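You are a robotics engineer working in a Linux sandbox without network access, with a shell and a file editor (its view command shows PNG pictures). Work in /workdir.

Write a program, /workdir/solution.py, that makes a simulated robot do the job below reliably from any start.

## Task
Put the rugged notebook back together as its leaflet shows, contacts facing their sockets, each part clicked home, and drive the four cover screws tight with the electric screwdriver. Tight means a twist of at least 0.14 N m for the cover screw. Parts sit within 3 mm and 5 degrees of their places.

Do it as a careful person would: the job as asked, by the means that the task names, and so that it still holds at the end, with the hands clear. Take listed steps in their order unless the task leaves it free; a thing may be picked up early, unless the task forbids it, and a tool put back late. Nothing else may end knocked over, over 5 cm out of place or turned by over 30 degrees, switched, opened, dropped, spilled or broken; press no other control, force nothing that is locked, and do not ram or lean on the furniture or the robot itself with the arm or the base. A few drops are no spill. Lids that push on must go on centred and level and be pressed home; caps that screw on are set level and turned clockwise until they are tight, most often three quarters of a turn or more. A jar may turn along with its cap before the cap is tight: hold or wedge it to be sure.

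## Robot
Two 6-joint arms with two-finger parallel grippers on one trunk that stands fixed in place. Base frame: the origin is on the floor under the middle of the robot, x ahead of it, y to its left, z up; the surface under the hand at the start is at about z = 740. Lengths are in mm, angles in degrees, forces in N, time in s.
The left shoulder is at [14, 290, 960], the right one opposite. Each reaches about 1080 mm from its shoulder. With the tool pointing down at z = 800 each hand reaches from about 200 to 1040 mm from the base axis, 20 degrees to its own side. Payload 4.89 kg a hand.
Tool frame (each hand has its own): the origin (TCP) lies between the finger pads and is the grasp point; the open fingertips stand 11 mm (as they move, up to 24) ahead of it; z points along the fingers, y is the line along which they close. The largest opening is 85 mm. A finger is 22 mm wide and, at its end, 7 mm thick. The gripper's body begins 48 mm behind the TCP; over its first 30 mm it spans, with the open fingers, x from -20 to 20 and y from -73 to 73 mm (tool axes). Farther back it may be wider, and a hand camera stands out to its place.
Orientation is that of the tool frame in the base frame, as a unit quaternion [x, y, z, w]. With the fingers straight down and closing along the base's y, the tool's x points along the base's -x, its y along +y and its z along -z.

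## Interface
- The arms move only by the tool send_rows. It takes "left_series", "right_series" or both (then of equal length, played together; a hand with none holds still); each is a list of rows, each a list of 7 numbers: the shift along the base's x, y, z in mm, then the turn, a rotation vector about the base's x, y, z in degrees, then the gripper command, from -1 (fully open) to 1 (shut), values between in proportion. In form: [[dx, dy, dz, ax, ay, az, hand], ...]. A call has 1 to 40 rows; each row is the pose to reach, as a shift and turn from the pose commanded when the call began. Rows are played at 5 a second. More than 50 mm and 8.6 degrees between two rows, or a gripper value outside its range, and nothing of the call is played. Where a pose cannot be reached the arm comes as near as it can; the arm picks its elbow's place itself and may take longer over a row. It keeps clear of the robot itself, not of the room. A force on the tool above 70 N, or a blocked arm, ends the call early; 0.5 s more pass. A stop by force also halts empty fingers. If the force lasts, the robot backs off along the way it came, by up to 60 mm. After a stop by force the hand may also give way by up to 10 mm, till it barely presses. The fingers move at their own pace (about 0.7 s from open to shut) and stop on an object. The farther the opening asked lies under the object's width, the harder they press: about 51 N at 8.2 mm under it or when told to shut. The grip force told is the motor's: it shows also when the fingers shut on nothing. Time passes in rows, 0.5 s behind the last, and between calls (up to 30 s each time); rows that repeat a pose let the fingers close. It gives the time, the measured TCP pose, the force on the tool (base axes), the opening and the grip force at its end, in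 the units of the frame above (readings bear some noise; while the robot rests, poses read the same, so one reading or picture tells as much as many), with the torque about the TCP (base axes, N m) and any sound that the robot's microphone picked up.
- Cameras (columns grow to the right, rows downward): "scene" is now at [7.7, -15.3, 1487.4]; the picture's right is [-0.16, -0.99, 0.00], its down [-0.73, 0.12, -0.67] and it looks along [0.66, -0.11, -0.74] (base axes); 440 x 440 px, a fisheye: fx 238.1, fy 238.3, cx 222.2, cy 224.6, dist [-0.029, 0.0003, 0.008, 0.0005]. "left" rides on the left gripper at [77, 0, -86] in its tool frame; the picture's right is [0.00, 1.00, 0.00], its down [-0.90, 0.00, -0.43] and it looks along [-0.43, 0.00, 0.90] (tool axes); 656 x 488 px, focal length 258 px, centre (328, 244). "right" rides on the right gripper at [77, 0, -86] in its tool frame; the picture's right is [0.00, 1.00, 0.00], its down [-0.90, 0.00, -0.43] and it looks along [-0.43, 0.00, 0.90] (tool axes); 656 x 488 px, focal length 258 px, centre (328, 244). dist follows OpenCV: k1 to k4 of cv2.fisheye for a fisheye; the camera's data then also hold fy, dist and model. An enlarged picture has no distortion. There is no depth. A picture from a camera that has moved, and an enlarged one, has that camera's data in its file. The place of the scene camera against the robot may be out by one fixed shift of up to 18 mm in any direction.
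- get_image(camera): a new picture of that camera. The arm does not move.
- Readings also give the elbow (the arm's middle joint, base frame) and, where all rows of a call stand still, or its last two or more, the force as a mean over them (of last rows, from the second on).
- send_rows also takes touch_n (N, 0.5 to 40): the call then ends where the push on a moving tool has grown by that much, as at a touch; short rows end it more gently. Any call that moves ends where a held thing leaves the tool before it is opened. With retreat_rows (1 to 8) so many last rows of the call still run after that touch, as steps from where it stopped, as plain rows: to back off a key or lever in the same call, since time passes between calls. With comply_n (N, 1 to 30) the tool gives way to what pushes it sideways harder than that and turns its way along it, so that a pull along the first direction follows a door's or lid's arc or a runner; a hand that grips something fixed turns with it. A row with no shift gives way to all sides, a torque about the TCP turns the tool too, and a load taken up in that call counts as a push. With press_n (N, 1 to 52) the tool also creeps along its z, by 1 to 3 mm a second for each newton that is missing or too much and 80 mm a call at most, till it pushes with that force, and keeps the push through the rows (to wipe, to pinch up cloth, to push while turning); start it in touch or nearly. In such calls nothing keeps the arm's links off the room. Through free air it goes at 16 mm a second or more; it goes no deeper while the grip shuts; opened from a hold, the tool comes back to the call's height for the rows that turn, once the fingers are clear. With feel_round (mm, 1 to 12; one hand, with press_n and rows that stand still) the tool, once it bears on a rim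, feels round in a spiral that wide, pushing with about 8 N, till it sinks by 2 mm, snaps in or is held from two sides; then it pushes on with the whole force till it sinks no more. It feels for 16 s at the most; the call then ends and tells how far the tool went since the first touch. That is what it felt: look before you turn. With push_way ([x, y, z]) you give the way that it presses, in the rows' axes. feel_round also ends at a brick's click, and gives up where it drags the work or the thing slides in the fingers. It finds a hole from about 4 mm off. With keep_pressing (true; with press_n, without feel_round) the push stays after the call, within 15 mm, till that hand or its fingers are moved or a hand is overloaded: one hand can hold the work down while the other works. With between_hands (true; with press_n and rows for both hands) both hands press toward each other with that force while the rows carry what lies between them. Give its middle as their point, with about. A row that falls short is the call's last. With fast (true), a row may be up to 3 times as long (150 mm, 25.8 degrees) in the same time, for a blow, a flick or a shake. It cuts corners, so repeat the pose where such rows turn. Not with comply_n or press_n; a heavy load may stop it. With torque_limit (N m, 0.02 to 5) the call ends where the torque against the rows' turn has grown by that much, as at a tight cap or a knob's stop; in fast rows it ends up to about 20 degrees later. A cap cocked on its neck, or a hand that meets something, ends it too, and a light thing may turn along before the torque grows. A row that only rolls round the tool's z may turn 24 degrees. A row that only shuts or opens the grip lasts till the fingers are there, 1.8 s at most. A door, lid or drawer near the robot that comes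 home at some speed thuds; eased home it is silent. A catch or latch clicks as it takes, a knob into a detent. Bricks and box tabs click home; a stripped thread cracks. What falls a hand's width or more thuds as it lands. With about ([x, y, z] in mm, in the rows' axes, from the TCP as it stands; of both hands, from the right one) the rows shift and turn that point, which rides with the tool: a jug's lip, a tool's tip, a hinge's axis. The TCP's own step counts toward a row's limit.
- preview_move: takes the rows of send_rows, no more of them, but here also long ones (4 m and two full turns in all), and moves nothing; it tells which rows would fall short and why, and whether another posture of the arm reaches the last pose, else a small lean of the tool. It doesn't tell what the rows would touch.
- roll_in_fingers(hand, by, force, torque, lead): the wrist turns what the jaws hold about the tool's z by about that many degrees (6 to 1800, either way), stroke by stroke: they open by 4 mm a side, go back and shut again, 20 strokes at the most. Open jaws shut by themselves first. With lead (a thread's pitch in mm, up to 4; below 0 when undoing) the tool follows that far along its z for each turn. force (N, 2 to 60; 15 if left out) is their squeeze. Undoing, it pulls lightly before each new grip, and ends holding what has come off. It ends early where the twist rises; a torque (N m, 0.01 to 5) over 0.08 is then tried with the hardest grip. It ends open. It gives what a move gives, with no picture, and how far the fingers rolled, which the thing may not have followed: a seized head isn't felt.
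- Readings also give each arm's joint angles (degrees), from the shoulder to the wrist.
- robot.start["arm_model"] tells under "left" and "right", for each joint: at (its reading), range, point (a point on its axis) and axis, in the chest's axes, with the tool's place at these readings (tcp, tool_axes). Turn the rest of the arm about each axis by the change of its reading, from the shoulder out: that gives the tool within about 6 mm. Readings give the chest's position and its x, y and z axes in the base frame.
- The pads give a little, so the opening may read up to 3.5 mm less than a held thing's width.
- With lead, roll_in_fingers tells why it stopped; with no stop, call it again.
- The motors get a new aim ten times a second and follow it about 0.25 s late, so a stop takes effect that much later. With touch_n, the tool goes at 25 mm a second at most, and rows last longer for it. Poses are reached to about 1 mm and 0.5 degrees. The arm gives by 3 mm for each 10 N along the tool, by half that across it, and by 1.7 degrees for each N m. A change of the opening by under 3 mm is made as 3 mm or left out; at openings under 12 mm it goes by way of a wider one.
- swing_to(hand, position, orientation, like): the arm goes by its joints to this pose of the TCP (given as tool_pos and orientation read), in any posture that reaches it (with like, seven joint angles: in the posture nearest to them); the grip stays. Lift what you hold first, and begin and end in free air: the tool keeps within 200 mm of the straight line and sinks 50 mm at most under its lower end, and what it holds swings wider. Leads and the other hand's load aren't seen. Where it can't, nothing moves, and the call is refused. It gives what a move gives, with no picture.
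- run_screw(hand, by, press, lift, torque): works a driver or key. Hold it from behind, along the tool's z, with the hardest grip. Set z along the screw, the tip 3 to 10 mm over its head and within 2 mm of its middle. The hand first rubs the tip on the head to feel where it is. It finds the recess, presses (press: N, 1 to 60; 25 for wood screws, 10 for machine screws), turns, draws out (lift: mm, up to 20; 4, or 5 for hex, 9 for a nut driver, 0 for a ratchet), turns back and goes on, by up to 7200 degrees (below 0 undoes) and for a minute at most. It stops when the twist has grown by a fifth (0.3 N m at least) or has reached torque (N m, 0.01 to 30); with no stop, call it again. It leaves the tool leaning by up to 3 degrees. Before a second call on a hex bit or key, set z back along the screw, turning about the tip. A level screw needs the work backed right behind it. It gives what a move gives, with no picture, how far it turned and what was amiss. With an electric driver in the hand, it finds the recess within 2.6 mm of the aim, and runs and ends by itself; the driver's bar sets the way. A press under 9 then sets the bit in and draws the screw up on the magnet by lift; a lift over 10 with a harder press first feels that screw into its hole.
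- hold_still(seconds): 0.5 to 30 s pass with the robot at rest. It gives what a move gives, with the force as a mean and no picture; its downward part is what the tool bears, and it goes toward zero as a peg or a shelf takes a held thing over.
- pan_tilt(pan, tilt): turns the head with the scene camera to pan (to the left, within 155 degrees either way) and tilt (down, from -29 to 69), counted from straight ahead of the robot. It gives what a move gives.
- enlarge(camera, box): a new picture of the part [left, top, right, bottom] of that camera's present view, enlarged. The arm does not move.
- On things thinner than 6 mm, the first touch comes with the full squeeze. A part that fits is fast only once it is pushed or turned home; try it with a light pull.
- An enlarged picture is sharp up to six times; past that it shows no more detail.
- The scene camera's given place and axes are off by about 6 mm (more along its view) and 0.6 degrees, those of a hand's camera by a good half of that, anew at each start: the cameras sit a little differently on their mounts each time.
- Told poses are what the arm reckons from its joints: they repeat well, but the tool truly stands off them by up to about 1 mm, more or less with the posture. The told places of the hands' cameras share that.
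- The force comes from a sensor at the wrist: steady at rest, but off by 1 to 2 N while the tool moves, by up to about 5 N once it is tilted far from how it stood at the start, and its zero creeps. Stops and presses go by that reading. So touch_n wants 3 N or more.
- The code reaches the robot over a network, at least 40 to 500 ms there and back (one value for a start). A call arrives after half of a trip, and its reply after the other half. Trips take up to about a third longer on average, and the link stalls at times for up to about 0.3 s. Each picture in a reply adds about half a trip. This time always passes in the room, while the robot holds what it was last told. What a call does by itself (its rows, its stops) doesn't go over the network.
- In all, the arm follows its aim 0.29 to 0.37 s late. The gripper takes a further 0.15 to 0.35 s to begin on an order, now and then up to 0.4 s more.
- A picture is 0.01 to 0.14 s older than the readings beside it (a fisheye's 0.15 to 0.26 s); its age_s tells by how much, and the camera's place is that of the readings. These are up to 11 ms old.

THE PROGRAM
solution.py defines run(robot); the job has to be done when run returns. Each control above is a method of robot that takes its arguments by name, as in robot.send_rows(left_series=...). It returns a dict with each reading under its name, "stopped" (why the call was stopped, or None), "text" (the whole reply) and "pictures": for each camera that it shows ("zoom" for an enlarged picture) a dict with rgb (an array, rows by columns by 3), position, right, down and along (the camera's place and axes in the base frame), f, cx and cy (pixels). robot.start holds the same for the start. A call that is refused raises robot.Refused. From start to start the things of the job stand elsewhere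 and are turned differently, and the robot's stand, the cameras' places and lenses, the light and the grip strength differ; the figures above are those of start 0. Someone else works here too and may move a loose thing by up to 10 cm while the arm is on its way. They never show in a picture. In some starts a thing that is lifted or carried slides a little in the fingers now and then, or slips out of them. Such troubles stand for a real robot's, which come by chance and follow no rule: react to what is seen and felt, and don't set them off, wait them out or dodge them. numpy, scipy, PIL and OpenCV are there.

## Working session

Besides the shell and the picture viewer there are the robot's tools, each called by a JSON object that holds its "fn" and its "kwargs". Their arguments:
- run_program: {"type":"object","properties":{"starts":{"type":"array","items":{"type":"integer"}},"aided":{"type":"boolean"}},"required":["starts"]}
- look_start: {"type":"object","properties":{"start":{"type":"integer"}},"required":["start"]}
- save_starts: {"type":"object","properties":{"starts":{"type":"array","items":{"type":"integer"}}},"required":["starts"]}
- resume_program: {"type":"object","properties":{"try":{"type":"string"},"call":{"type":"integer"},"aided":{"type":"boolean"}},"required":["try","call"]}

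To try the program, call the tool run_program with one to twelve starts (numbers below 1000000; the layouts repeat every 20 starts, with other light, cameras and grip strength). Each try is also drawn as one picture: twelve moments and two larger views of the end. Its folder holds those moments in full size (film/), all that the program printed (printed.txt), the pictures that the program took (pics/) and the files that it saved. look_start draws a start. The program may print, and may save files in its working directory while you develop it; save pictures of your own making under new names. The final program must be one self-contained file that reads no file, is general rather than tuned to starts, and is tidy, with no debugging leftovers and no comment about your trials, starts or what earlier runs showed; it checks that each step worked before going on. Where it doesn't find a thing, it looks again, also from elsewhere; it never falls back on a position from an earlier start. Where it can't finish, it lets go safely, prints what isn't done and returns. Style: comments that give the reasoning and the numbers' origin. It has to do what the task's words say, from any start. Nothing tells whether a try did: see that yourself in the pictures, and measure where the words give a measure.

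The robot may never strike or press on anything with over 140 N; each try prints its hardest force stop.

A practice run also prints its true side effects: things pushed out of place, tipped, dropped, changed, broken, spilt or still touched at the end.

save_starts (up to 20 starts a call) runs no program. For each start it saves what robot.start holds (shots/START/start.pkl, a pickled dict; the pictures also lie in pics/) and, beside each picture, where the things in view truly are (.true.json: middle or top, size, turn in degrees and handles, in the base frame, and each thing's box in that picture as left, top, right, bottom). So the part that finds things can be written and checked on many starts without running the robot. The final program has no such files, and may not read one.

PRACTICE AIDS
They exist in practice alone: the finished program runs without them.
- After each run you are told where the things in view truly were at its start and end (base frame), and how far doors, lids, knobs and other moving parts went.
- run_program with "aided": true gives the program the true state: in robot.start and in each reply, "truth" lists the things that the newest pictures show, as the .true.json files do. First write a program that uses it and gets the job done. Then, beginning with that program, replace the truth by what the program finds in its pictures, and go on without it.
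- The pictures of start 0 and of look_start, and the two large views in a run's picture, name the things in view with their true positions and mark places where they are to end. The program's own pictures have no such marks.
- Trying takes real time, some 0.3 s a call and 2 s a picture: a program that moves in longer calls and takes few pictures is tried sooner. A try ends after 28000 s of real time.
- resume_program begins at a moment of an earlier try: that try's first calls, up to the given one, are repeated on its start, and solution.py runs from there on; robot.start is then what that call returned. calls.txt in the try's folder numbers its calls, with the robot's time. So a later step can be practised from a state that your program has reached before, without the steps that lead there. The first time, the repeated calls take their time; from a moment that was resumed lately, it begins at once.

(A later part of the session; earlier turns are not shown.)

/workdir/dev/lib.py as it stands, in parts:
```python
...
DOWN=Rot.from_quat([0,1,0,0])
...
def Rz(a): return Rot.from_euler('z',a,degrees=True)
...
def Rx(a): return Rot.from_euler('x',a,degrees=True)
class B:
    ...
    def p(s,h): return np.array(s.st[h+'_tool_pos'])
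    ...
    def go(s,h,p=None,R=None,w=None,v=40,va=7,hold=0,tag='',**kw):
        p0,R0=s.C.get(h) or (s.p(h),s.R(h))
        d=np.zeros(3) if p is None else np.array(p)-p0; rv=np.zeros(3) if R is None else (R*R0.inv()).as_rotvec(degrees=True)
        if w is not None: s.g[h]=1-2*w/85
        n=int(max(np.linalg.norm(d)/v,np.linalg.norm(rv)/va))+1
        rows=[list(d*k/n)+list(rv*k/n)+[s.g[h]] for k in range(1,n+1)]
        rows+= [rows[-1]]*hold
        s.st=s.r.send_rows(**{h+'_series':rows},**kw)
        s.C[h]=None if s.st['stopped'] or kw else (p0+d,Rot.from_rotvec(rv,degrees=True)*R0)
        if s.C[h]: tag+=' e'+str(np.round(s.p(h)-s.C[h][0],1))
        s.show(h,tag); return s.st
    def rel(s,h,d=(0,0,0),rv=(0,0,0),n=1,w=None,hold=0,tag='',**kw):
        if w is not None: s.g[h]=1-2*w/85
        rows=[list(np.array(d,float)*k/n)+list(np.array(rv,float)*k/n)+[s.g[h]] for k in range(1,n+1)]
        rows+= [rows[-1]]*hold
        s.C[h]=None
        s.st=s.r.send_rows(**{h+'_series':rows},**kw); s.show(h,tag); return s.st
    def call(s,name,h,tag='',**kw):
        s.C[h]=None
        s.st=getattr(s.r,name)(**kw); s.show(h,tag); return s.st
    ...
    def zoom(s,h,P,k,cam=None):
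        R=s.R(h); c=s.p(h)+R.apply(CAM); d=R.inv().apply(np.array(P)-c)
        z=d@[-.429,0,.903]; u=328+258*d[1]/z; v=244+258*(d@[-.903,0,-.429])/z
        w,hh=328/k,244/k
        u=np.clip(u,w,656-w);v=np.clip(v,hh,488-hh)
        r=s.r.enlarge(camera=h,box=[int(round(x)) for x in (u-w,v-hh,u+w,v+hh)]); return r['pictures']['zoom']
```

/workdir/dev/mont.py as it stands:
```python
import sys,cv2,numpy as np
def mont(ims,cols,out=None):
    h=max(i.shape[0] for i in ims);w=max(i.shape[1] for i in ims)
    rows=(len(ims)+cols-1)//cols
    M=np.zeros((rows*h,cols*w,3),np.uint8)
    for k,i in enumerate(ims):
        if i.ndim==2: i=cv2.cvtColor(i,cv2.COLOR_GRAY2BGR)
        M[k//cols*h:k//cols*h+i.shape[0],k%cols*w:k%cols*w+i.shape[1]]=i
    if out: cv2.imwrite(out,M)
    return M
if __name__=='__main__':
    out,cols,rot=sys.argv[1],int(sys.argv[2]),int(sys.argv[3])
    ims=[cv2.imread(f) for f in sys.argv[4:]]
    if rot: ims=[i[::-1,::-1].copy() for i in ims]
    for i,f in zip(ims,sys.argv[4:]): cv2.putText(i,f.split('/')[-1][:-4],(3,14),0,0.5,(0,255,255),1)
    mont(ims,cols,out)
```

```bash
cd /workdir; d=$(ls -d runs/*/ | tail -1); cut -c1-330 $d/log.txt
```

```text
 e[-0.3 -0.1 -0.1] t 1.3 right [499.7, -450.1, 1049.9] [-0.0, -0.2, 0.1] F [-0.1, -0.4, 0.0] T [0.05, 0.02, -0.02] w 85.1 g 0.1 |  
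 e[-0.3 -0.1 -0.5] t 3.3 left [690.7, 82.9, 859.5] [0.1, 0.1, -17.8] F [0.4, -0.3, -0.5] T [0.05, 0.05, -0.01] w 44.5 g 0.1 |  
 e[-0.1  0.   0.1] t 5.5 left [690.9, 83.0, 773.8] [0.2, 0.0, -17.8] F [-0.1, -1.1, -0.5] T [0.15, -0.02, 0.02] w 44.5 g 0.1 |  
grip memory e[-0.1  0.   0.2] t 7.7 left [690.9, 83.0, 773.9] [0.1, 0.0, -17.8] F [-0.1, -1.0, -0.4] T [0.14, -0.01, 0.01] w 30.0 g 24.0 |  
 e[-0.4  0.1 -0.6] t 9.5 left [690.6, 83.1, 859.4] [0.1, 0.0, -17.8] F [-0.1, -0.3, -0.8] T [0.04, -0.02, -0.02] w 30.0 g 24.2 |  
 e[-0.2  0.   0.1] t 12.3 left [437.8, -78.0, 860.1] [0.1, 0.0, -0.1] F [0.5, 0.2, -0.9] T [-0.02, 0.07, 0.0] w 30.0 g 24.6 |  
[([438.0, -78.0, 839.0], -90.0, 1, [837.0, 842.0])]
 e[ 0.2 -0.5 -0.2] t 14.4 left [438.2, -78.5, 797.5] [0.1, 0.0, -0.1] F [0.5, -0.1, 0.4] T [0.02, 0.07, 0.0] w 30.0 g 25.1 |  
touch t 17.9 left [438.3, -78.3, 787.4] [0.1, -0.1, -0.1] F [0.2, -0.7, 1.1] T [0.1, 0.03, 0.01] w 30.0 g 25.4 | stopped in row 14 (left hand): the force on the tool changed 
[([438.0, -78.0, 767.0], -90.0, 1, [765.0, 769.0])]
press 8 t 20.0 left [438.3, -78.3, 787.3] [0.0, -0.2, -0.1] F [-0.9, -1.5, 7.2] T [0.06, 0.03, 0.02] w 30.0 g 24.9 |  
press 15 t 22.0 left [438.3, -78.6, 787.2] [-0.1, -0.2, -0.1] F [-2.5, -0.6, 14.2] T [0.07, 0.03, 0.02] w 30.0 g 25.3 |  
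press 25 t 24.0 left [438.3, -78.7, 787.1] [-0.1, -0.3, -0.1] F [-4.9, 1.9, 26.0] T [0.12, 0.1, 0.03] w 30.0 g 24.5 |  
 e[-0.1  0.1  0.2] t 27.0 left [438.2, -78.6, 787.3] [-0.1, -0.3, -0.1] F [0.1, -0.6, 0.1] T [0.08, 0.02, 0.01] w 38.0 g 0.0 |  
 e[ -0.1   0.8 -11. ] t 28.5 left [437.9, -77.2, 849.0] [-0.1, 0.2, -0.0] F [-0.4, -0.3, -0.1] T [0.05, -0.06, -0.03] w 38.0 g 0.1 |  
[([438.0, -78.0, 767.0], -90.0, 0, [765.0, 769.0])]
 e[ -0.1   1.3 -10.5] t 31.9 left [666.9, 308.3, 849.5] [0.1, 0.6, 15.3] F [-0.1, -0.6, -0.4] T [0.09, -0.04, 0.0] w 20.1 g 0.0 |  
 e[ 0.   1.  -4.2] t 34.1 left [667.0, 308.0, 770.8] [0.2, 0.1, 15.3] F [-1.9, -0.4, 15.5] T [0.11, 0.08, 0.01] w 20.1 g 0.1 |  
grip disk e[ 0.6  0.4 -4.2] t 37.0 left [667.6, 307.4, 770.8] [0.1, -0.1, 15.1] F [0.5, -0.1, 14.5] T [0.05, -0.04, -0.08] w 4.2 g 46.1 |  
 e[ -0.6   0.4 -11. ] t 38.8 left [666.4, 307.4, 849.0] [0.1, 0.2, 15.3] F [0.2, -0.4, -1.9] T [0.07, 0.03, -0.02] w 4.2 g 45.9 |  
 e[ -0.4   0.5 -10.9] t 42.8 left [439.6, -164.5, 849.1] [-0.2, 0.2, 90.2] F [0.3, 0.0, -1.5] T [0.0, 0.05, 0.0] w 4.2 g 46.2 |  
[([440.0, -164.0, 828.0], -90.0, 0, [818.0, 838.0])]
 e[ -0.1   0.2 -10. ] t 44.7 left [439.9, -164.8, 796.0] [-0.2, 0.5, 90.1] F [1.1, -2.2, 1.0] T [0.08, 0.02, -0.05] w 4.2 g 46.9 |  
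touch t 46.1 left [439.9, -165.4, 795.2] [-0.1, 0.2, 90.2] F [0.6, -1.5, 0.0] T [0.01, 0.03, -0.01] w 4.2 g 46.0 | stopped in row 4 (left hand): the force on the tool changed  
[([440.0, -165.0, 774.0], -90.0, 0, [764.0, 784.0])]
press 8 t 48.3 left [439.9, -165.6, 794.9] [-0.2, -0.1, 90.1] F [-0.9, -3.5, 7.2] T [0.24, 0.0, 0.04] w 4.2 g 46.6 |  
press 15 t 50.2 left [439.8, -165.8, 789.1] [-0.1, 0.1, 90.0] F [-2.1, -4.0, 14.7] T [0.21, 0.04, -0.02] w 4.2 g 45.9 |  
press 25 t 52.2 left [439.9, -165.9, 789.0] [-0.2, 0.2, 90.2] F [-1.8, -1.8, 23.0] T [0.23, 0.04, -0.01] w 4.2 g 46.6 |  
 e[-0.2  0.1  0.5] t 55.2 left [439.7, -165.8, 789.5] [-0.1, 0.1, 90.2] F [-0.5, 0.2, 0.2] T [-0.01, -0.07, 0.0] w 12.9 g 0.0 |  
 e[ -0.1   1.9 -11.4] t 56.8 left [439.9, -163.1, 848.6] [0.2, 0.2, 90.2] F [0.2, -0.8, -0.9] T [0.12, 0.03, 0.0] w 12.9 g 0.0 |  
[([440.0, -166.0, 768.0], -90.0, 0, [758.0, 777.0])]
 e[ -0.8   1.2 -11.6] t 59.9 left [370.2, 269.2, 848.4] [0.2, 0.5, 63.1] F [0.3, -0.4, -0.3] T [0.08, 0.04, -0.01] w 68.4 g 0.0 |  
 e[-0.1  1.1 -8.7] t 62.0 left [370.9, 269.1, 756.3] [0.3, -0.0, 63.1] F [-0.3, -0.6, 10.2] T [0.16, -0.08, 0.0] w 68.8 g 3.2 |  
grip battery e[ 0.1  0.9 -4.9] t 64.8 left [371.1, 268.9, 760.1] [0.1, -0.1, 63.2] F [-0.9, -3.2, 22.4] T [0.06, 0.17, 0.07] w 54.0 g 24.6 |  
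 e[ -0.5   1.8 -11.3] t 66.5 left [370.5, 269.8, 848.7] [0.1, -0.1, 63.2] F [0.3, -0.3, -3.5] T [0.05, 0.04, -0.01] w 54.0 g 24.0 |  
 e[ -0.4   1.4 -12.1] t 72.1 left [545.6, -133.6, 847.9] [0.1, 0.2, -89.9] F [-0.2, 0.0, -2.4] T [0.0, -0.02, -0.01] w 54.0 g 24.3 |  
[([546.0, -132.0, 837.0], -90.0, 0, [828.0, 845.0])]
 e[  0.    1.2 -10.4] t 74.2 left [546.0, -133.8, 785.6] [0.0, 0.6, -89.9] F [-0.1, -0.4, 0.7] T [0.24, 0.05, 0.02] w 54.0 g 24.4 |  
touch t 76.5 left [545.7, -133.5, 781.7] [0.2, 0.6, -89.9] F [0.0, -0.2, -1.4] T [0.08, -0.01, -0.01] w 54.0 g 24.4 | stopped in row 8 (left hand): the force on the tool changed  
[([546.0, -133.0, 770.0], -90.0, 4, [758.0, 783.0])]
press 8 t 78.6 left [546.2, -133.9, 781.3] [0.2, 0.4, -89.9] F [0.3, 0.2, 4.6] T [0.1, 0.2, 0.1] w 54.0 g 24.1 |  
press 15 t 80.6 left [546.3, -133.9, 780.9] [0.2, -0.0, -89.8] F [0.7, 0.1, 9.7] T [-0.12, 0.42, 0.07] w 54.0 g 24.3 |  
press 25 t 82.5 left [546.3, -133.9, 780.7] [0.2, -0.1, -89.8] F [-4.7, 3.1, 23.8] T [0.11, 0.24, -0.03] w 54.0 g 24.5 |  
 e[-0.2  0.1  0.1] t 85.5 left [546.1, -133.8, 780.8] [0.2, -0.1, -89.8] F [0.5, 0.1, -0.7] T [-0.01, 0.08, -0.01] w 62.3 g 0.1 |  
 e[ -0.5   0.4 -12.4] t 87.1 left [545.5, -134.6, 847.6] [-0.2, 0.3, -89.8] F [0.3, -0.2, -0.6] T [0.05, 0.04, -0.03] w 62.3 g 0.1 |  
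[([546.0, -133.0, 770.0], -90.0, 4, [757.0, 783.0])]
```

```bash
cd /workdir; python3 - <<'E'
s=open('dev/lib.py').read()
s=s.replace("if s.C[h]: tag+=' e'+str(np.round(s.p(h)-s.C[h][0],1))","if s.C[h]: tag+=' e'+str(np.round(s.p(h)-s.C[h][0],1))\n        if s.C[h] and np.linalg.norm(s.p(h)-s.C[h][0])>1.3: s.C[h]=None")
open('dev/lib.py','w').write(s)
E
cat > solution.py <<'E'
import sys; sys.path.insert(0,'/workdir/dev')
from lib import *
def tr(b,h,name):
    r=b.r.get_image(camera=h)
    print([ (t['centre'],t['yaw'],t['tilt'],t['foot_top_z']) for t in r['truth'] if name in t['name']],file=open('log.txt','a'))
def run(robot):
    b=B(robot); h='left'
    N=np.array([490,-70,0.])
    b.go('right',[500,-450,1050],DOWN)
    for name,P,d,psi,seat,w,wo,zg,dz,ztop in (('memory',[691,83],-18,0,[-52,-8],30,44,750+23.7,10,768),('disk',[667,307],-75,90,[-50,-95],5,20,751+24,17,776),('battery',[371,268],153,-90,[56,-65],54,68,745+20,17,774)):
        R1=Rz(d+psi)*DOWN; R2=Rz(psi)*DOWN; S=N[:2]+seat
        b.go(h,[*P,860],R1,w=wo)
        b.go(h,[*P,zg],R1,v=20,hold=2)
        b.go(h,w=max(0,w-9),hold=4,tag='grip '+name)
        b.go(h,[*P,860],R1,v=20)
        b.go(h,[*S,860],R2,hold=2); tr(b,h,name)
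        b.go(h,[*S,zg+dz+14],R2,v=20,hold=2); b.zoom(h,[*S,765],2)
        b.rel(h,[0,0,-20],n=20,touch_n=4,tag='touch')
        tr(b,h,name)
        for f in (10,25,40,50):
            b.rel(h,n=8,press_n=f,tag=f'press {f}')
            if f==50 and name=='memory': print(b.st['text'])
            if 'click' in b.st['text']: break
        b.go(h,w=w+8,hold=4)
        b.go(h,[*S,860],R2,v=20); tr(b,h,name)
E
```

```text
(no output)
```

{"fn": "run_program", "kwargs": {"starts": [3], "aided": true}}

```text
start 3: the program ran to its end; ended at 100 s after 52 calls; force stops 0; side effects: none; picture: runs/010_start3/film.png
truly, at the start (base frame, mm): short memory module middle [691.0, 83.0, 756.0], turned -108.0 degrees; tabbed hard disk middle [667.0, 307.0, 749.0], turned -165.0 degrees; flat battery pack middle [371.0, 268.0, 748.0], turned 63.0 degrees; modular optical drive middle [505.0, 232.0, 771.0], turned 180.0 degrees; vented base cover middle [448.0, -401.0, 747.0], turned -13.0 degrees; cover screw middle [716.0, -270.0, 752.0], turned -124.0 degrees; cover screw middle [699.0, -295.0, 752.0], turned -124.0 degrees; cover screw middle [682.0, -320.0, 752.0], turned -124.0 degrees; cover screw middle [665.0, -345.0, 752.0], turned -124.0 degrees; electric cross screwdriver middle [682.0, -81.0, 899.0], turned -94.0 degrees; way bar (green end pushed in: it drives in; red: o middle [677.0, -81.0, 848.0], slid to 5.0 (shut -5.0, open 5.0); foam rib middle [691.0, 83.0, 747.0], turned -108.0 degrees; rugged notebook middle [490.0, -70.0, 765.0], turned -90.0 degrees; electric cross screwdriver shaft middle [682.0, -81.0, 795.0], turned to 0.0 degrees (shut 0.0, open 360.0); blue screw stand middle [690.0, -308.0, 745.0], turned -124.0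 degrees; tool block middle [683.0, -81.0, 775.0], turned -94.0 degrees
truly, at the end (base frame, mm): short memory module middle [438.0, -78.0, 766.0], turned -90.0 degrees; tabbed hard disk middle [464.0, -171.0, 773.0], turned -91.0 degrees; flat battery pack middle [546.0, -136.0, 766.0], turned -90.0 degrees; modular optical drive middle [505.0, 232.0, 771.0], turned 180.0 degrees; vented base cover middle [448.0, -401.0, 747.0], turned -13.0 degrees; rugged notebook middle [490.0, -70.0, 765.0], turned -90.0 degrees; way bar (green end pushed in: it drives in; red: o middle [677.0, -81.0, 848.0], slid to 5.0 (shut -5.0, open 5.0); electric cross screwdriver shaft middle [682.0, -81.0, 795.0], turned to 0.0 degrees (shut 0.0, open 360.0); tool block middle [683.0, -81.0, 775.0], turned -94.0 degrees; electric cross screwdriver middle [682.0, -81.0, 899.0], turned -94.0 degrees; blue screw stand middle [690.0, -308.0, 745.0], turned -124.0 degrees; foam rib middle [691.0, 83.0, 747.0], turned -108.0 degrees; yellow power lead middle [590.0, -655.0, 743.0]; yellow power plug middle [695.0, -595.0, 745.0], turned -90.0 degrees; leaflet middle [864.0, 163.0, 873.0], turned -89.0 degrees; yellow power plug middle [695.0, -715.0, 745.0], turned -90.0 degrees
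truly, parts that move: way bar (green end pushed in: it drives in; red: o slides from -5 (shut) to 5 (open) mm: 5 at the start, 5 to 5 on the way, 5 at the end; electric cross screwdriver shaft turns from 0 (shut) to 360 (open) degrees: 0 at the start, 0 to 0 on the way, 0 at the end
t: 28.1
left_tool_pos: [437.9, -78.4, 783.6]
left_orientation: [0.002, 1.0, -0.002, 0.001]
left_wrist_force: [-9.3, 7.4, 48.9]
left_mean force: [-9.77, 7.71, 48.58]
left_torque: [0.18, 0.19, 0.0]
left_width: 30.0
left_grip_force: 49.1
left_joint angles: [40.4, 34.6, 0.0, 101.9, 136.7, 89.9, 40.2]
left_elbow: [238.9, 258.0, 1309.9]
right_tool_pos: [499.1, -449.2, 1050.2]
right_orientation: [-0.001, 1.0, -0.001, 0.001]
right_wrist_force: [-0.3, 0.1, 0.2]
right_mean force: [-0.25, 0.01, 0.29]
right_torque: [-0.02, -0.03, -0.01]
right_width: 85.1
right_grip_force: 0.1
right_joint angles: [-21.5, -8.4, 0.0, 111.5, 103.2, 90.1, -21.6]
right_elbow: [5.1, -390.9, 1379.9]
left joints allow a turn about the tool's z of: [210.0, -130.0]
chest position: [-0.8, 0.1, 959.9]
chest axes: [[1.0, 0.0, 0.001], [0.0, 1.0, -0.0003], [-0.001, 0.0003, 1.0]]
head pan, tilt: [-0.4, 41.7]
```

```bash
cd /workdir; d=$(ls -d runs/*/ | tail -1); cut -c1-330 $d/log.txt | grep -v '^ e'
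```

```text
grip memory e[-0.1  0.3  0.1] t 7.9 left [690.9, 83.3, 773.8] [0.1, -0.1, -17.9] F [0.4, -0.9, -0.5] T [0.12, 0.06, 0.01] w 30.0 g 48.9 |  
[([438.0, -78.0, 842.0], -90.0, 1, [840.0, 844.0])]
touch t 18.4 left [438.2, -78.1, 785.2] [-0.1, 0.2, -0.1] F [0.0, 0.0, 0.9] T [0.01, 0.0, 0.02] w 30.0 g 49.3 | stopped in row 15 (left hand): the force on the tool changed 
[([438.0, -78.0, 767.0], -90.0, 1, [765.0, 769.0])]
press 10 t 21.0 left [438.4, -78.3, 785.0] [-0.3, 0.1, -0.2] F [-1.3, -0.7, 9.7] T [-0.03, 0.04, -0.01] w 30.0 g 48.9 |  
press 25 t 23.4 left [438.4, -78.6, 784.9] [-0.3, -0.0, -0.2] F [-4.6, 2.0, 24.1] T [0.02, 0.09, -0.01] w 30.0 g 49.4 |  
press 40 t 25.7 left [438.0, -78.4, 783.7] [-0.3, -0.1, -0.2] F [-7.3, 5.0, 37.3] T [0.14, 0.11, 0.0] w 30.0 g 49.0 |  ['heard: snap']
press 50 t 28.1 left [437.9, -78.4, 783.6] [-0.2, -0.1, -0.2] F [-9.3, 7.4, 48.9] T [0.18, 0.19, 0.0] w 30.0 g 49.1 |  
[([438.0, -78.0, 766.0], -90.0, 0, [764.0, 768.0])]
grip disk e[-0.4  0.2  0. ] t 40.5 left [666.6, 307.2, 775.0] [-0.1, 0.0, 14.8] F [-1.0, -0.7, 1.0] T [0.12, -0.03, 0.0] w 4.2 g 45.9 |  
 t 46.1 left [439.6, -165.1, 859.9] [-0.3, -0.2, 89.7] F [0.3, 0.3, -0.7] T [-0.03, 0.04, -0.01] w 0.0 g 39.8 | stopped in row 16 (left hand): the held thing left the tool; 
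[([462.0, -170.0, 773.0], -91.0, 10, [757.0, 789.0])]
touch t 52.4 left [440.0, -165.0, 791.2] [-0.1, 0.2, 90.2] F [0.6, -0.2, 2.0] T [0.11, 0.08, 0.0] w 0.0 g 40.5 | stopped in row 18 (left hand): the force on the tool changed 
[([462.0, -170.0, 773.0], -91.0, 10, [757.0, 789.0])]
press 10 t 54.9 left [439.7, -165.1, 790.9] [-0.2, 0.2, 90.2] F [-1.4, 1.5, 9.8] T [0.15, 0.04, -0.01] w 0.0 g 39.9 |  
press 25 t 57.3 left [439.6, -165.2, 790.8] [-0.4, 0.2, 90.1] F [-4.5, 5.0, 25.0] T [0.28, 0.07, 0.01] w 0.0 g 39.9 |  
press 40 t 59.7 left [439.7, -165.3, 790.8] [-0.6, 0.2, 90.2] F [-7.8, 9.2, 40.5] T [0.34, 0.08, 0.0] w 0.0 g 40.1 |  
press 50 t 62.0 left [439.7, -165.4, 790.7] [-0.6, 0.2, 90.0] F [-9.7, 11.1, 49.6] T [0.44, 0.09, 0.02] w 0.0 g 39.9 |  
[([464.0, -171.0, 773.0], -91.0, 10, [757.0, 790.0])]
grip battery e[ 0.1  0.  -0.2] t 74.2 left [371.1, 268.0, 764.8] [0.0, 0.0, 63.0] F [1.3, 0.1, -0.6] T [-0.02, 0.12, -0.01] w 54.0 g 41.2 |  
[([546.0, -135.0, 837.0], -90.0, 0, [828.0, 846.0])]
touch t 85.3 left [545.9, -135.6, 795.7] [0.3, 0.2, -89.7] F [0.3, -1.1, -1.3] T [0.05, 0.0, -0.01] w 54.0 g 41.7 | stopped in row 4 (left hand): the force on the tool changed  
[([546.0, -135.0, 773.0], -90.0, 0, [765.0, 782.0])]
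press 10 t 87.9 left [546.2, -136.1, 789.5] [0.0, 0.0, -89.8] F [-2.1, -1.2, 6.8] T [0.1, 0.13, -0.02] w 54.0 g 41.0 |  
press 25 t 90.3 left [546.5, -136.4, 789.4] [0.0, 0.0, -90.0] F [-5.3, -1.0, 23.0] T [0.21, 0.23, -0.07] w 54.0 g 40.8 |  
press 40 t 92.7 left [545.9, -136.3, 788.2] [0.0, -0.2, -90.0] F [-8.7, 3.2, 38.0] T [0.21, 0.49, -0.1] w 54.0 g 40.9 |  ['heard: snap']
press 50 t 95.0 left [545.9, -136.6, 786.2] [0.2, -0.5, -90.0] F [-10.3, 4.7, 45.4] T [0.04, 0.47, -0.09] w 54.0 g 41.7 |  
[([546.0, -136.0, 766.0], -90.0, 0, [757.0, 774.0])]
```

```bash
cd /workdir; cat > solution.py <<'E'
import sys; sys.path.insert(0,'/workdir/dev')
from lib import *
def tr(b,h,name):
    r=b.r.get_image(camera=h)
    print([ (t['centre'],t['yaw'],t['tilt'],t['foot_top_z']) for t in r['truth'] if name in t['name']],file=open('log.txt','a'))
def run(robot):
    b=B(robot); h='left'
    N=np.array([490,-70,0.])
    b.go('right',[500,-450,1050],DOWN)
    for name,P,d,psi,seat,w,wo,zg,dz,ztop in (('memory',[691,83],-18,0,[-52,-8],30,44,750+23.7,10,768),('disk',[667,307],-75,90,[-50,-95],5,20,751+24,17,776),('battery',[371,268],153,-90,[56,-65],54,68,745+20,17,774)):
        R1=Rz(d+psi)*DOWN; R2=Rz(psi)*DOWN; S=N[:2]+seat
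        b.go(h,[*P,840],R1,w=wo)
        b.go(h,[*P,zg],R1,v=20,hold=2)
        b.go(h,w=max(0,w-9),hold=4,tag='grip '+name)
        b.go(h,[*P,840],R1,v=20)
        b.go(h,[*S,840],R2,hold=2,v=25,va=5)
        b.go(h,[*S,zg+dz+8],R2,v=20,hold=2); b.zoom(h,[*S,765],1.5)
        b.rel(h,[0,0,-20],n=20,touch_n=4,tag='touch')
        for f in (15,30,45):
            b.rel(h,n=8,press_n=f,comply_n=3,tag=f'press {f}')
            if 'snap' in b.st['text']: break
        b.go(h,w=w+8,hold=4)
        b.go(h,[*S,860],R2,v=20); tr(b,h,name)
    # drive
    P=[505,232+69.2]
    b.go(h,[*P,840],DOWN,w=24)
    b.go(h,[*P,773+24.2],DOWN,v=20,hold=2)
    b.go(h,w=0,hold=4,tag='grip drive')
    b.go(h,[*P,773+24.2+10],DOWN,v=5,hold=2,tag='lift'); tr(b,h,'optical')
    b.go(h,[490,P[1],773+24.2+10],DOWN,v=5,hold=2,tag='side'); tr(b,h,'optical')
    b.go(h,[490,P[1]-50,773+24.2+10],DOWN,v=10,hold=2,tag='fwd'); tr(b,h,'optical')
    b.call('hold_still',h,seconds=5);tr(b,h,'optical')
E
```

```text
(no output)
```

{"fn": "run_program", "kwargs": {"starts": [3], "aided": true}}

```text
start 3: the program ran to its end; ended at 111 s after 54 calls; force stops 0; side effects: lap drive is still touched; picture: runs/011_start3/film.png
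truly, at the start (base frame, mm): short memory module middle [691.0, 83.0, 756.0], turned -108.0 degrees; tabbed hard disk middle [667.0, 307.0, 749.0], turned -165.0 degrees; flat battery pack middle [371.0, 268.0, 748.0], turned 63.0 degrees; modular optical drive middle [505.0, 232.0, 771.0], turned 180.0 degrees; vented base cover middle [448.0, -401.0, 747.0], turned -13.0 degrees; cover screw middle [716.0, -270.0, 752.0], turned -124.0 degrees; cover screw middle [699.0, -295.0, 752.0], turned -124.0 degrees; cover screw middle [682.0, -320.0, 752.0], turned -124.0 degrees; cover screw middle [665.0, -345.0, 752.0], turned -124.0 degrees; electric cross screwdriver middle [682.0, -81.0, 899.0], turned -94.0 degrees; way bar (green end pushed in: it drives in; red: o middle [677.0, -81.0, 848.0], slid to 5.0 (shut -5.0, open 5.0); foam rib middle [691.0, 83.0, 747.0], turned -108.0 degrees; rugged notebook middle [490.0, -70.0, 765.0], turned -90.0 degrees; electric cross screwdriver shaft middle [682.0, -81.0, 795.0], turned to 0.0 degrees (shut 0.0, open 360.0); blue screw stand middle [690.0, -308.0, 745.0], turned -124.0 degrees; tool block middle [683.0, -81.0, 775.0], turned -94.0 degrees
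truly, at the end (base frame, mm): short memory module middle [438.0, -78.0, 766.0], turned -90.0 degrees; tabbed hard disk middle [440.0, -166.0, 767.0], turned -90.0 degrees; flat battery pack middle [370.0, 268.0, 748.0], turned 63.0 degrees; modular optical drive middle [490.0, 183.0, 775.0], turned -180.0 degrees; vented base cover middle [448.0, -401.0, 747.0], turned -13.0 degrees; foam block middle [505.0, 235.0, 749.0], turned -90.0 degrees; cooler fan middle [440.0, 455.0, 748.0], turned -90.0 degrees; heat sink middle [580.0, 455.0, 760.0], turned -90.0 degrees; foam rib middle [691.0, 83.0, 747.0], turned -108.0 degrees; boot stick middle [370.0, 510.0, 767.0], turned -90.0 degrees; stick holder middle [370.0, 510.0, 747.0], turned -90.0 degrees; rugged notebook middle [490.0, -70.0, 765.0], turned -90.0 degrees; long memory module middle [580.0, 546.0, 765.0], turned -90.0 degrees; long memory module middle [580.0, 572.0, 765.0], turned -90.0 degrees; memory holder middle [580.0, 585.0, 746.0], turned -90.0 degrees; long memory module middle [580.0, 598.0, 765.0], turned -90.0 degrees
truly, parts that move: way bar (green end pushed in: it drives in; red: o slides from -5 (shut) to 5 (open) mm: 5 at the start, 5 to 5 on the way, 5 at the end; electric cross screwdriver shaft turns from 0 (shut) to 360 (open) degrees: 0 at the start, 0 to 0 on the way, 0 at the end
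```

```bash
cd /workdir; d=$(ls -d runs/*/ | tail -1); cut -c1-330 $d/log.txt | grep -v '^ e'; tail -12 $d/calls.txt; ls $d/pics/*.png | tail -8
```

```text
grip memory e[0.3 0.  0.4] t 7.7 left [691.3, 83.0, 774.1] [-0.1, 0.3, -17.8] F [0.0, -0.2, -0.2] T [0.01, 0.0, 0.0] w 30.0 g 48.9 |  
touch t 17.4 left [438.3, -78.2, 785.3] [-0.1, -0.0, -0.1] F [-0.3, 0.2, 1.3] T [-0.04, -0.06, 0.01] w 30.0 g 49.3 | stopped in row 10 (left hand): the force on the tool changed 
press 15 t 19.8 left [438.5, -78.5, 785.1] [-0.3, -0.3, -0.1] F [-0.5, 0.3, 14.1] T [-0.07, -0.06, 0.01] w 30.0 g 48.7 |  
press 30 t 22.1 left [438.4, -78.6, 785.0] [-0.5, -0.5, -0.1] F [-1.6, 1.3, 29.3] T [-0.03, -0.01, 0.0] w 30.0 g 49.1 |  
press 45 t 24.5 left [438.2, -78.3, 783.7] [-0.6, -0.3, -0.2] F [-1.8, 1.6, 44.1] T [-0.01, -0.02, -0.01] w 30.0 g 48.5 |  ['heard: snap']
[([438.0, -78.0, 766.0], -90.0, 0, [764.0, 768.0])]
grip disk e[ 0.3 -0.1 -0.1] t 36.8 left [667.3, 306.9, 774.9] [0.1, -0.2, 15.2] F [-0.9, -0.1, 2.1] T [0.04, 0.11, 0.0] w 4.2 g 46.8 |  
touch t 47.2 left [440.6, -165.6, 799.0] [-0.1, -0.2, 89.8] F [0.1, -1.2, -0.3] T [0.03, -0.01, 0.03] w 4.2 g 46.8 | stopped in row 4 (left hand): the force on the tool changed  
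press 15 t 49.5 left [440.2, -166.5, 793.1] [-0.2, 0.3, 89.8] F [-2.2, -0.5, 12.8] T [-0.06, 0.08, 0.02] w 4.2 g 45.6 |  
press 30 t 51.9 left [440.2, -166.7, 792.9] [-0.4, 0.2, 89.9] F [-2.5, 0.1, 27.6] T [0.05, 0.1, 0.03] w 4.2 g 46.0 |  
press 45 t 54.2 left [439.6, -166.5, 791.3] [-0.8, 0.5, 89.8] F [-1.5, 1.3, 42.8] T [0.14, 0.08, 0.04] w 4.2 g 46.6 |  ['heard: snap']
[([440.0, -166.0, 767.0], -90.0, 0, [757.0, 776.0])]
grip battery e[-0.3  0.2 -0.3] t 65.9 left [370.7, 268.2, 764.7] [0.2, -0.3, 63.5] F [1.2, 0.3, -0.1] T [0.1, -0.04, -0.02] w 54.0 g 42.6 |  
 t 67.3 left [370.7, 268.1, 839.5] [0.1, -0.2, 63.5] F [0.6, -0.5, -0.8] T [0.08, 0.08, -0.01] w 44.8 g 0.1 | stopped in row 4 (left hand): the held thing left the tool;  
touch t 80.3 left [546.7, -135.1, 778.6] [0.1, -0.1, -89.9] F [-0.1, -0.5, 1.0] T [0.08, -0.02, 0.01] w 44.8 g 0.1 | stopped in row 15 (left hand): the force on the tool changed 
press 15 t 82.7 left [547.0, -135.2, 778.4] [0.0, 0.2, -89.8] F [-0.6, 2.6, 15.0] T [0.08, -0.11, -0.04] w 45.2 g 2.8 |  
press 30 t 85.1 left [547.6, -135.4, 778.7] [0.0, 0.2, -89.8] F [-1.0, 2.0, 29.0] T [-0.32, 0.0, 0.06] w 43.7 g 6.8 |  
press 45 t 87.3 left [548.9, -135.0, 778.7] [0.0, 0.2, -90.0] F [-0.2, -0.4, 0.0] T [0.06, -0.03, 0.0] w 44.8 g 0.1 | stopped in row 8 (left hand): the held thing left the tool;  
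[([370.0, 268.0, 748.0], 63.0, 0, [740.0, 757.0])]
grip drive e[-0.1 -0.5  0.2] t 98.9 left [504.9, 300.7, 797.4] [0.0, -0.2, 0.0] F [0.6, -0.3, 0.5] T [0.04, 0.09, -0.01] w 9.9 g 49.6 |  
lift e[-0.7 -0.4  0.6] t 100.7 left [504.3, 300.8, 807.8] [0.1, -0.2, -0.0] F [-0.1, -0.1, -1.8] T [0.12, 0.0, -0.02] w 9.9 g 49.5 |  
[([505.0, 233.0, 781.0], -180.0, 90, [769.0, 792.0])]
side e[-0.2 -0.2  0.2] t 102.8 left [489.8, 301.0, 807.4] [0.1, -0.2, -0.0] F [0.4, -0.2, -1.8] T [0.14, 0.05, 0.0] w 9.9 g 49.9 |  
[([490.0, 233.0, 780.0], -180.0, 90, [768.0, 792.0])]
fwd e[-0.5 -0.2  0.1] t 105.3 left [489.5, 251.0, 807.3] [-0.1, -0.2, 0.0] F [0.6, -0.4, -1.3] T [0.15, 0.1, -0.01] w 9.9 g 49.7 |  
[([490.0, 183.0, 775.0], -180.0, 88, [761.0, 789.0])]
 t 111.2 left [489.5, 251.0, 807.3] [-0.1, -0.2, 0.0] F [0.7, -0.5, -1.4] T [0.15, 0.12, -0.02] w 9.9 g 49.9 |  
[([490.0, 183.0, 775.0], -180.0, 88, [761.0, 789.0])]
43 91.4 s get_image
44 94.8 s send_rows
45 96.6 s send_rows
46 98.9 s send_rows
47 100.7 s send_rows
48 100.8 s get_image
49 102.8 s send_rows
50 102.9 s get_image
51 105.3 s send_rows
52 105.4 s get_image
53 111.2 s hold_still
54 111.3 s get_image
runs/011_start3//pics/029_zoom.png
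runs/011_start3//pics/038_left.png
runs/011_start3//pics/047_zoom.png
runs/011_start3//pics/056_left.png
runs/011_start3//pics/063_left.png
runs/011_start3//pics/065_left.png
runs/011_start3//pics/067_left.png
runs/011_start3//pics/070_left.png
```

```bash
cd /workdir; d=runs/011_start3/pics; ls $d/*.png | xargs -n1 basename | tr '\n' ' '; python3 dev/mont.py /tmp/a.png 2 1 $d/070_left.png $d/029_zoom.png $(ls $d/*zoom.png | head -1) $(ls runs/010_start3/pics/*zoom.png | tail -1)
```

```text
000_left.png 000_right.png 000_scene.png 010_zoom.png 019_left.png 029_zoom.png 038_left.png 047_zoom.png 056_left.png 063_left.png 065_left.png 067_left.png 070_left.png 
```

View /tmp/a.png

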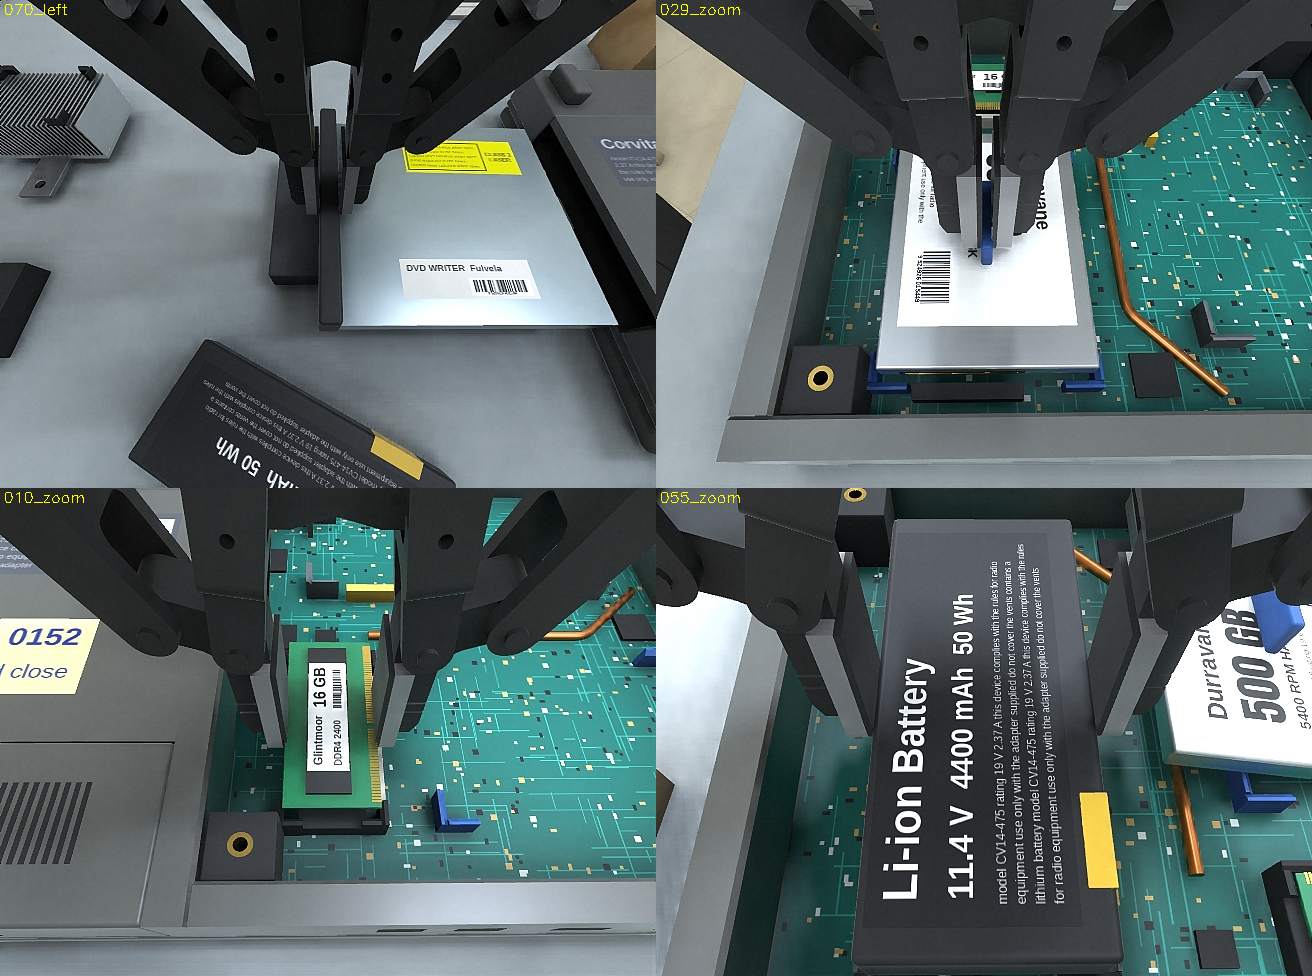

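```bash
cd /workdir; cat > solution.py <<'E'
import sys; sys.path.insert(0,'/workdir/dev')
from lib import *
def tr(b,h,name):
    r=b.r.get_image(camera=h)
    print([ (t['centre'],t['yaw'],t['tilt'],t['foot_top_z']) for t in r['truth'] if name in t['name']],file=open('log.txt','a'))
def run(robot):
    b=B(robot); h='left'
    N=np.array([490,-70,0.])
    R=Rx(-2)*DOWN
    b.go(h,[490,251,800.3],R,v=3,va=1,hold=2); tr(b,h,'optical')
    for k in range(4):
        b.go(h,[490,251-30*(k+1),800.3],R,v=4,touch_n=10,tag='in')
        if b.st['stopped']: break
    tr(b,h,'optical')
    y=b.p(h)[1]
    b.go(h,w=20,hold=4)
    b.go(h,[490,y,830],DOWN,v=20)
    b.go(h,[490,y+25,830],DOWN,v=20,w=0,hold=3)
    b.go(h,[490,y+25,764+24],DOWN,v=20)
    b.rel(h,[0,-40,0],n=20,touch_n=8,tag='push'); tr(b,h,'optical')
    for f in (15,25,35,45):
        b.rel(h,n=8,press_n=f,push_way=[0,-1,0],tag=f'press {f}')
        if 'snap' in b.st['text']: break
    b.rel(h,[0,30,0],n=2); tr(b,h,'')
    b.go(h,[490,200,900],DOWN)
    # battery
    for name,P,d,psi,seat,w,wo,zg,dz,ztop in (('battery',[370,268],153,-90,[56,-65],54,68,745+20,17,774),):
        R1=Rz(d+psi)*DOWN; R2=Rz(psi)*DOWN; S=N[:2]+seat
        b.go(h,[*P,840],R1,w=wo)
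        b.go(h,[*P,zg],R1,v=20,hold=2)
        b.go(h,w=0,hold=4,tag='grip '+name)
        b.go(h,[*P,840],R1,v=20)
        b.go(h,[*S,840],R2,hold=2,v=25,va=5)
        b.go(h,[*S,zg+dz+12],R2,v=20,hold=2)
        b.rel(h,[0,0,-20],n=20,touch_n=4,tag='touch')
        for f in (15,30,45):
            b.rel(h,n=8,press_n=f,comply_n=3,tag=f'press {f}')
            if 'snap' in b.st['text']: break
        b.go(h,w=w+8,hold=4)
        b.go(h,[*S,860],R2,v=20); tr(b,h,name)
    b.go(h,[500,400,1000],DOWN)
    h='right'
    P=[448,-401]; R1=Rz(77)*DOWN; S=N[:2]+[0,-64]
    b.go(h,[*P,850],R1,w=28)
    b.go(h,[*P,744.5+24],R1,v=20,hold=2)
    b.go(h,w=0,hold=4,tag='grip cover')
    b.go(h,[*P,835],R1,v=20); tr(b,h,'base cover')
    b.go(h,[*S,835],DOWN,v=25,va=5,hold=2); tr(b,h,'base cover')
    b.go(h,[*S,815],DOWN,v=10,hold=2)
    b.rel(h,[0,0,-20],n=20,touch_n=4,tag='touch'); tr(b,h,'base cover')
    for f in (15,30,45):
        b.rel(h,n=8,press_n=f,comply_n=3,tag=f'press {f}')
        if 'snap' in b.st['text']: break
    b.go(h,w=24,hold=4)
    b.go(h,[*S,950],DOWN,v=20,w=85); tr(b,h,'base cover')
E
```

```text
(no output)
```

{"fn": "resume_program", "kwargs": {"try": "runs/011_start3", "call": 53, "aided": true}}

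```text
start 3: the program crashed; ended at 140 s after 17 calls; force stops 0; side effects: none; picture: runs/012_start3/film.png
truly, at the start (base frame, mm): short memory module middle [691.0, 83.0, 756.0], turned -108.0 degrees; tabbed hard disk middle [667.0, 307.0, 749.0], turned -165.0 degrees; flat battery pack middle [371.0, 268.0, 748.0], turned 63.0 degrees; modular optical drive middle [505.0, 232.0, 771.0], turned 180.0 degrees; vented base cover middle [448.0, -401.0, 747.0], turned -13.0 degrees; cover screw middle [716.0, -270.0, 752.0], turned -124.0 degrees; cover screw middle [699.0, -295.0, 752.0], turned -124.0 degrees; cover screw middle [682.0, -320.0, 752.0], turned -124.0 degrees; cover screw middle [665.0, -345.0, 752.0], turned -124.0 degrees; electric cross screwdriver middle [682.0, -81.0, 899.0], turned -94.0 degrees; way bar (green end pushed in: it drives in; red: o middle [677.0, -81.0, 848.0], slid to 5.0 (shut -5.0, open 5.0); foam rib middle [691.0, 83.0, 747.0], turned -108.0 degrees; rugged notebook middle [490.0, -70.0, 765.0], turned -90.0 degrees; electric cross screwdriver shaft middle [682.0, -81.0, 795.0], turned to 0.0 degrees (shut 0.0, open 360.0); blue screw stand middle [690.0, -308.0, 745.0], turned -124.0 degrees; tool block middle [683.0, -81.0, 775.0], turned -94.0 degrees
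truly, at the end (base frame, mm): short memory module middle [438.0, -78.0, 766.0], turned -90.0 degrees; tabbed hard disk middle [440.0, -166.0, 767.0], turned -90.0 degrees; flat battery pack middle [370.0, 268.0, 748.0], turned 63.0 degrees; modular optical drive middle [491.0, 38.0, 772.0], turned 180.0 degrees; vented base cover middle [448.0, -401.0, 747.0], turned -13.0 degrees; foam block middle [505.0, 232.0, 749.0], turned -90.0 degrees; rugged notebook middle [490.0, -70.0, 765.0], turned -90.0 degrees; foam rib middle [691.0, 83.0, 747.0], turned -108.0 degrees; electric cross screwdriver shaft middle [682.0, -81.0, 795.0], turned to 0.0 degrees (shut 0.0, open 360.0); tool block middle [683.0, -81.0, 775.0], turned -94.0 degrees; way bar (green end pushed in: it drives in; red: o middle [677.0, -81.0, 848.0], slid to 5.0 (shut -5.0, open 5.0); cooler fan middle [440.0, 455.0, 748.0], turned -90.0 degrees; electric cross screwdriver middle [682.0, -81.0, 899.0], turned -94.0 degrees; heat sink middle [580.0, 455.0, 760.0], turned -90.0 degrees; leaflet middle [864.0, 163.0, 873.0], turned -89.0 degrees; yellow power lead middle [590.0, -655.0, 743.0]
truly, parts that move: way bar (green end pushed in: it drives in; red: o slides from -5 (shut) to 5 (open) mm: 5 at the start, 5 to 5 on the way, 5 at the end; electric cross screwdriver shaft turns from 0 (shut) to 360 (open) degrees: 0 at the start, 0 to 0 on the way, 0 at the end
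Traceback (most recent call last):
  File "solution.py", line 24, in run
    b.rel(h,[0,30,0],n=2); tr(b,h,'')
                           ~~^^^^^^^^
  File "solution.py", line 5, in tr
    print([ (t['centre'],t['yaw'],t['tilt'],t['foot_top_z']) for t in r['truth'] if name in t['name']],file=open('log.txt','a'))
                         ~^^^^^^^
KeyError: 'yaw'
```

```bash
cd /workdir; d=$(ls -d runs/*/ | tail -1); cut -c1-330 $d/log.txt | grep -v '^ e'; tail -3 $d/calls.txt; ls $d/pics/*.png | tail -8
```

```text
[([491.0, 183.0, 771.0], -180.0, 90, [759.0, 783.0])]
in t 115.5 left [490.2, 221.1, 801.1] [-1.9, 0.1, 0.1] F [0.0, 0.7, 0.4] T [0.06, -0.06, 0.04] w 9.9 g 49.8 |  
in t 117.8 left [490.3, 191.4, 800.2] [-1.8, 0.2, 0.1] F [0.7, 0.7, -0.3] T [0.17, 0.04, 0.07] w 9.9 g 49.8 |  
in t 120.2 left [490.3, 161.1, 800.3] [-2.1, -0.3, -0.1] F [3.4, 0.7, -1.7] T [0.25, -0.31, 0.22] w 9.9 g 49.5 |  
in t 122.6 left [490.2, 130.8, 800.7] [-1.9, -0.2, 0.0] F [3.4, 1.1, 0.9] T [0.17, 0.18, 0.03] w 9.9 g 50.1 |  
[([491.0, 62.0, 772.0], -180.0, 90, [759.0, 784.0])]
push t 133.7 left [490.1, 124.0, 788.4] [0.2, 0.3, 0.1] F [-0.2, 2.4, -0.2] T [-0.05, -0.01, -0.01] w 0.0 g 37.2 | stopped in row 20 (left hand): the force on the tool changed 
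[([491.0, 39.0, 771.0], 180.0, 90, [760.0, 783.0])]
press 15 t 136.2 left [490.5, 123.6, 788.5] [0.5, 0.3, 0.2] F [-0.6, 14.3, 0.7] T [-0.01, 0.0, 0.0] w 0.0 g 36.6 |  
press 25 t 138.6 left [490.3, 122.5, 788.7] [0.8, 0.5, 0.3] F [-1.4, 24.1, 4.4] T [0.06, 0.05, 0.01] w 0.0 g 36.7 |  ['heard: snap']
 t 139.7 left [490.2, 145.3, 787.5] [0.1, 0.5, 0.1] F [0.3, -1.0, -0.3] T [0.16, 0.04, 0.0] w 0.0 g 36.5 |  
68 138.6 s send_rows
69 139.7 s send_rows
70 139.8 s get_image
runs/012_start3//pics/072_left.png
runs/012_start3//pics/078_left.png
runs/012_start3//pics/086_left.png
runs/012_start3//pics/090_left.png
```

```bash
cd /workdir; python3 - <<'E'
s=open('solution.py').read()
i=s.index("    R=Rx(-2)"); j=s.index("    b.go(h,[490,200,900],DOWN)")
s=s[:i]+s[j:]
s+='''
    P=[681.6,-81]; R1=Rz(-4)*DOWN
    b.go(h,[*S,1040],DOWN,w=70)
    b.go(h,[*P,1040],R1,hold=2); b.pic(h)
    b.go(h,[*P,945],R1,v=20,hold=2)
    b.go(h,w=0,hold=4,tag='grip driver'); b.pic(h)
    b.go(h,[*P,1040],R1,v=15,hold=2,tag='lifted'); tr(b,h,'screwdriver')
'''
open('solution.py','w').write(s)
E
```

```text
(no output)
```

{"fn": "resume_program", "kwargs": {"try": "runs/012_start3", "call": 69, "aided": true}}

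```text
start 3: the program crashed; ended at 217 s after 38 calls; force stops 0; side effects: lap tools power is still touched; picture: runs/013_start3/film.png
truly, at the start (base frame, mm): short memory module middle [691.0, 83.0, 756.0], turned -108.0 degrees; tabbed hard disk middle [667.0, 307.0, 749.0], turned -165.0 degrees; flat battery pack middle [371.0, 268.0, 748.0], turned 63.0 degrees; modular optical drive middle [505.0, 232.0, 771.0], turned 180.0 degrees; vented base cover middle [448.0, -401.0, 747.0], turned -13.0 degrees; cover screw middle [716.0, -270.0, 752.0], turned -124.0 degrees; cover screw middle [699.0, -295.0, 752.0], turned -124.0 degrees; cover screw middle [682.0, -320.0, 752.0], turned -124.0 degrees; cover screw middle [665.0, -345.0, 752.0], turned -124.0 degrees; electric cross screwdriver middle [682.0, -81.0, 899.0], turned -94.0 degrees; way bar (green end pushed in: it drives in; red: o middle [677.0, -81.0, 848.0], slid to 5.0 (shut -5.0, open 5.0); foam rib middle [691.0, 83.0, 747.0], turned -108.0 degrees; rugged notebook middle [490.0, -70.0, 765.0], turned -90.0 degrees; electric cross screwdriver shaft middle [682.0, -81.0, 795.0], turned to 0.0 degrees (shut 0.0, open 360.0); blue screw stand middle [690.0, -308.0, 745.0], turned -124.0 degrees; tool block middle [683.0, -81.0, 775.0], turned -94.0 degrees
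truly, at the end (base frame, mm): short memory module middle [438.0, -78.0, 766.0], turned -90.0 degrees; tabbed hard disk middle [440.0, -166.0, 767.0], turned -90.0 degrees; flat battery pack middle [546.0, -136.0, 766.0], turned -90.0 degrees; modular optical drive middle [491.0, 38.0, 772.0], turned 180.0 degrees; vented base cover middle [490.0, -135.0, 784.0], turned -90.0 degrees; cover screw middle [716.0, -270.0, 752.0], turned -124.0 degrees; cover screw middle [699.0, -295.0, 752.0], turned -124.0 degrees; cover screw middle [682.0, -320.0, 752.0], turned -124.0 degrees; cover screw middle [665.0, -345.0, 752.0], turned -124.0 degrees; electric cross screwdriver middle [682.0, -81.0, 994.0], turned -94.0 degrees; way bar (green end pushed in: it drives in; red: o middle [677.0, -81.0, 943.0], slid to 5.0 (shut -5.0, open 5.0); electric cross screwdriver shaft middle [682.0, -81.0, 890.0], turned to 0.0 degrees (shut 0.0, open 360.0); heat sink middle [580.0, 455.0, 760.0], turned -90.0 degrees; tool block middle [683.0, -81.0, 775.0], turned -94.0 degrees; cooler fan middle [440.0, 455.0, 748.0], turned -90.0 degrees; boot stick middle [370.0, 510.0, 767.0], turned -90.0 degrees
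truly, parts that move: way bar (green end pushed in: it drives in; red: o slides from -5 (shut) to 5 (open) mm: 5 at the start, 5 to 5 on the way, 5 at the end; electric cross screwdriver shaft turns from 0 (shut) to 360 (open) degrees: 0 at the start, 0 to 0 on the way, 0 at the end
Traceback (most recent call last):
  File "solution.py", line 46, in run
    b.go(h,[*P,1040],R1,v=15,hold=2,tag='lifted'); tr(b,h,'screwdriver')
                                                   ~~^^^^^^^^^^^^^^^^^^^
  File "solution.py", line 5, in tr
    print([ (t['centre'],t['yaw'],t['tilt'],t['foot_top_z']) for t in r['truth'] if name in t['name']],file=open('log.txt','a'))
                         ~^^^^^^^
KeyError: 'yaw'
```

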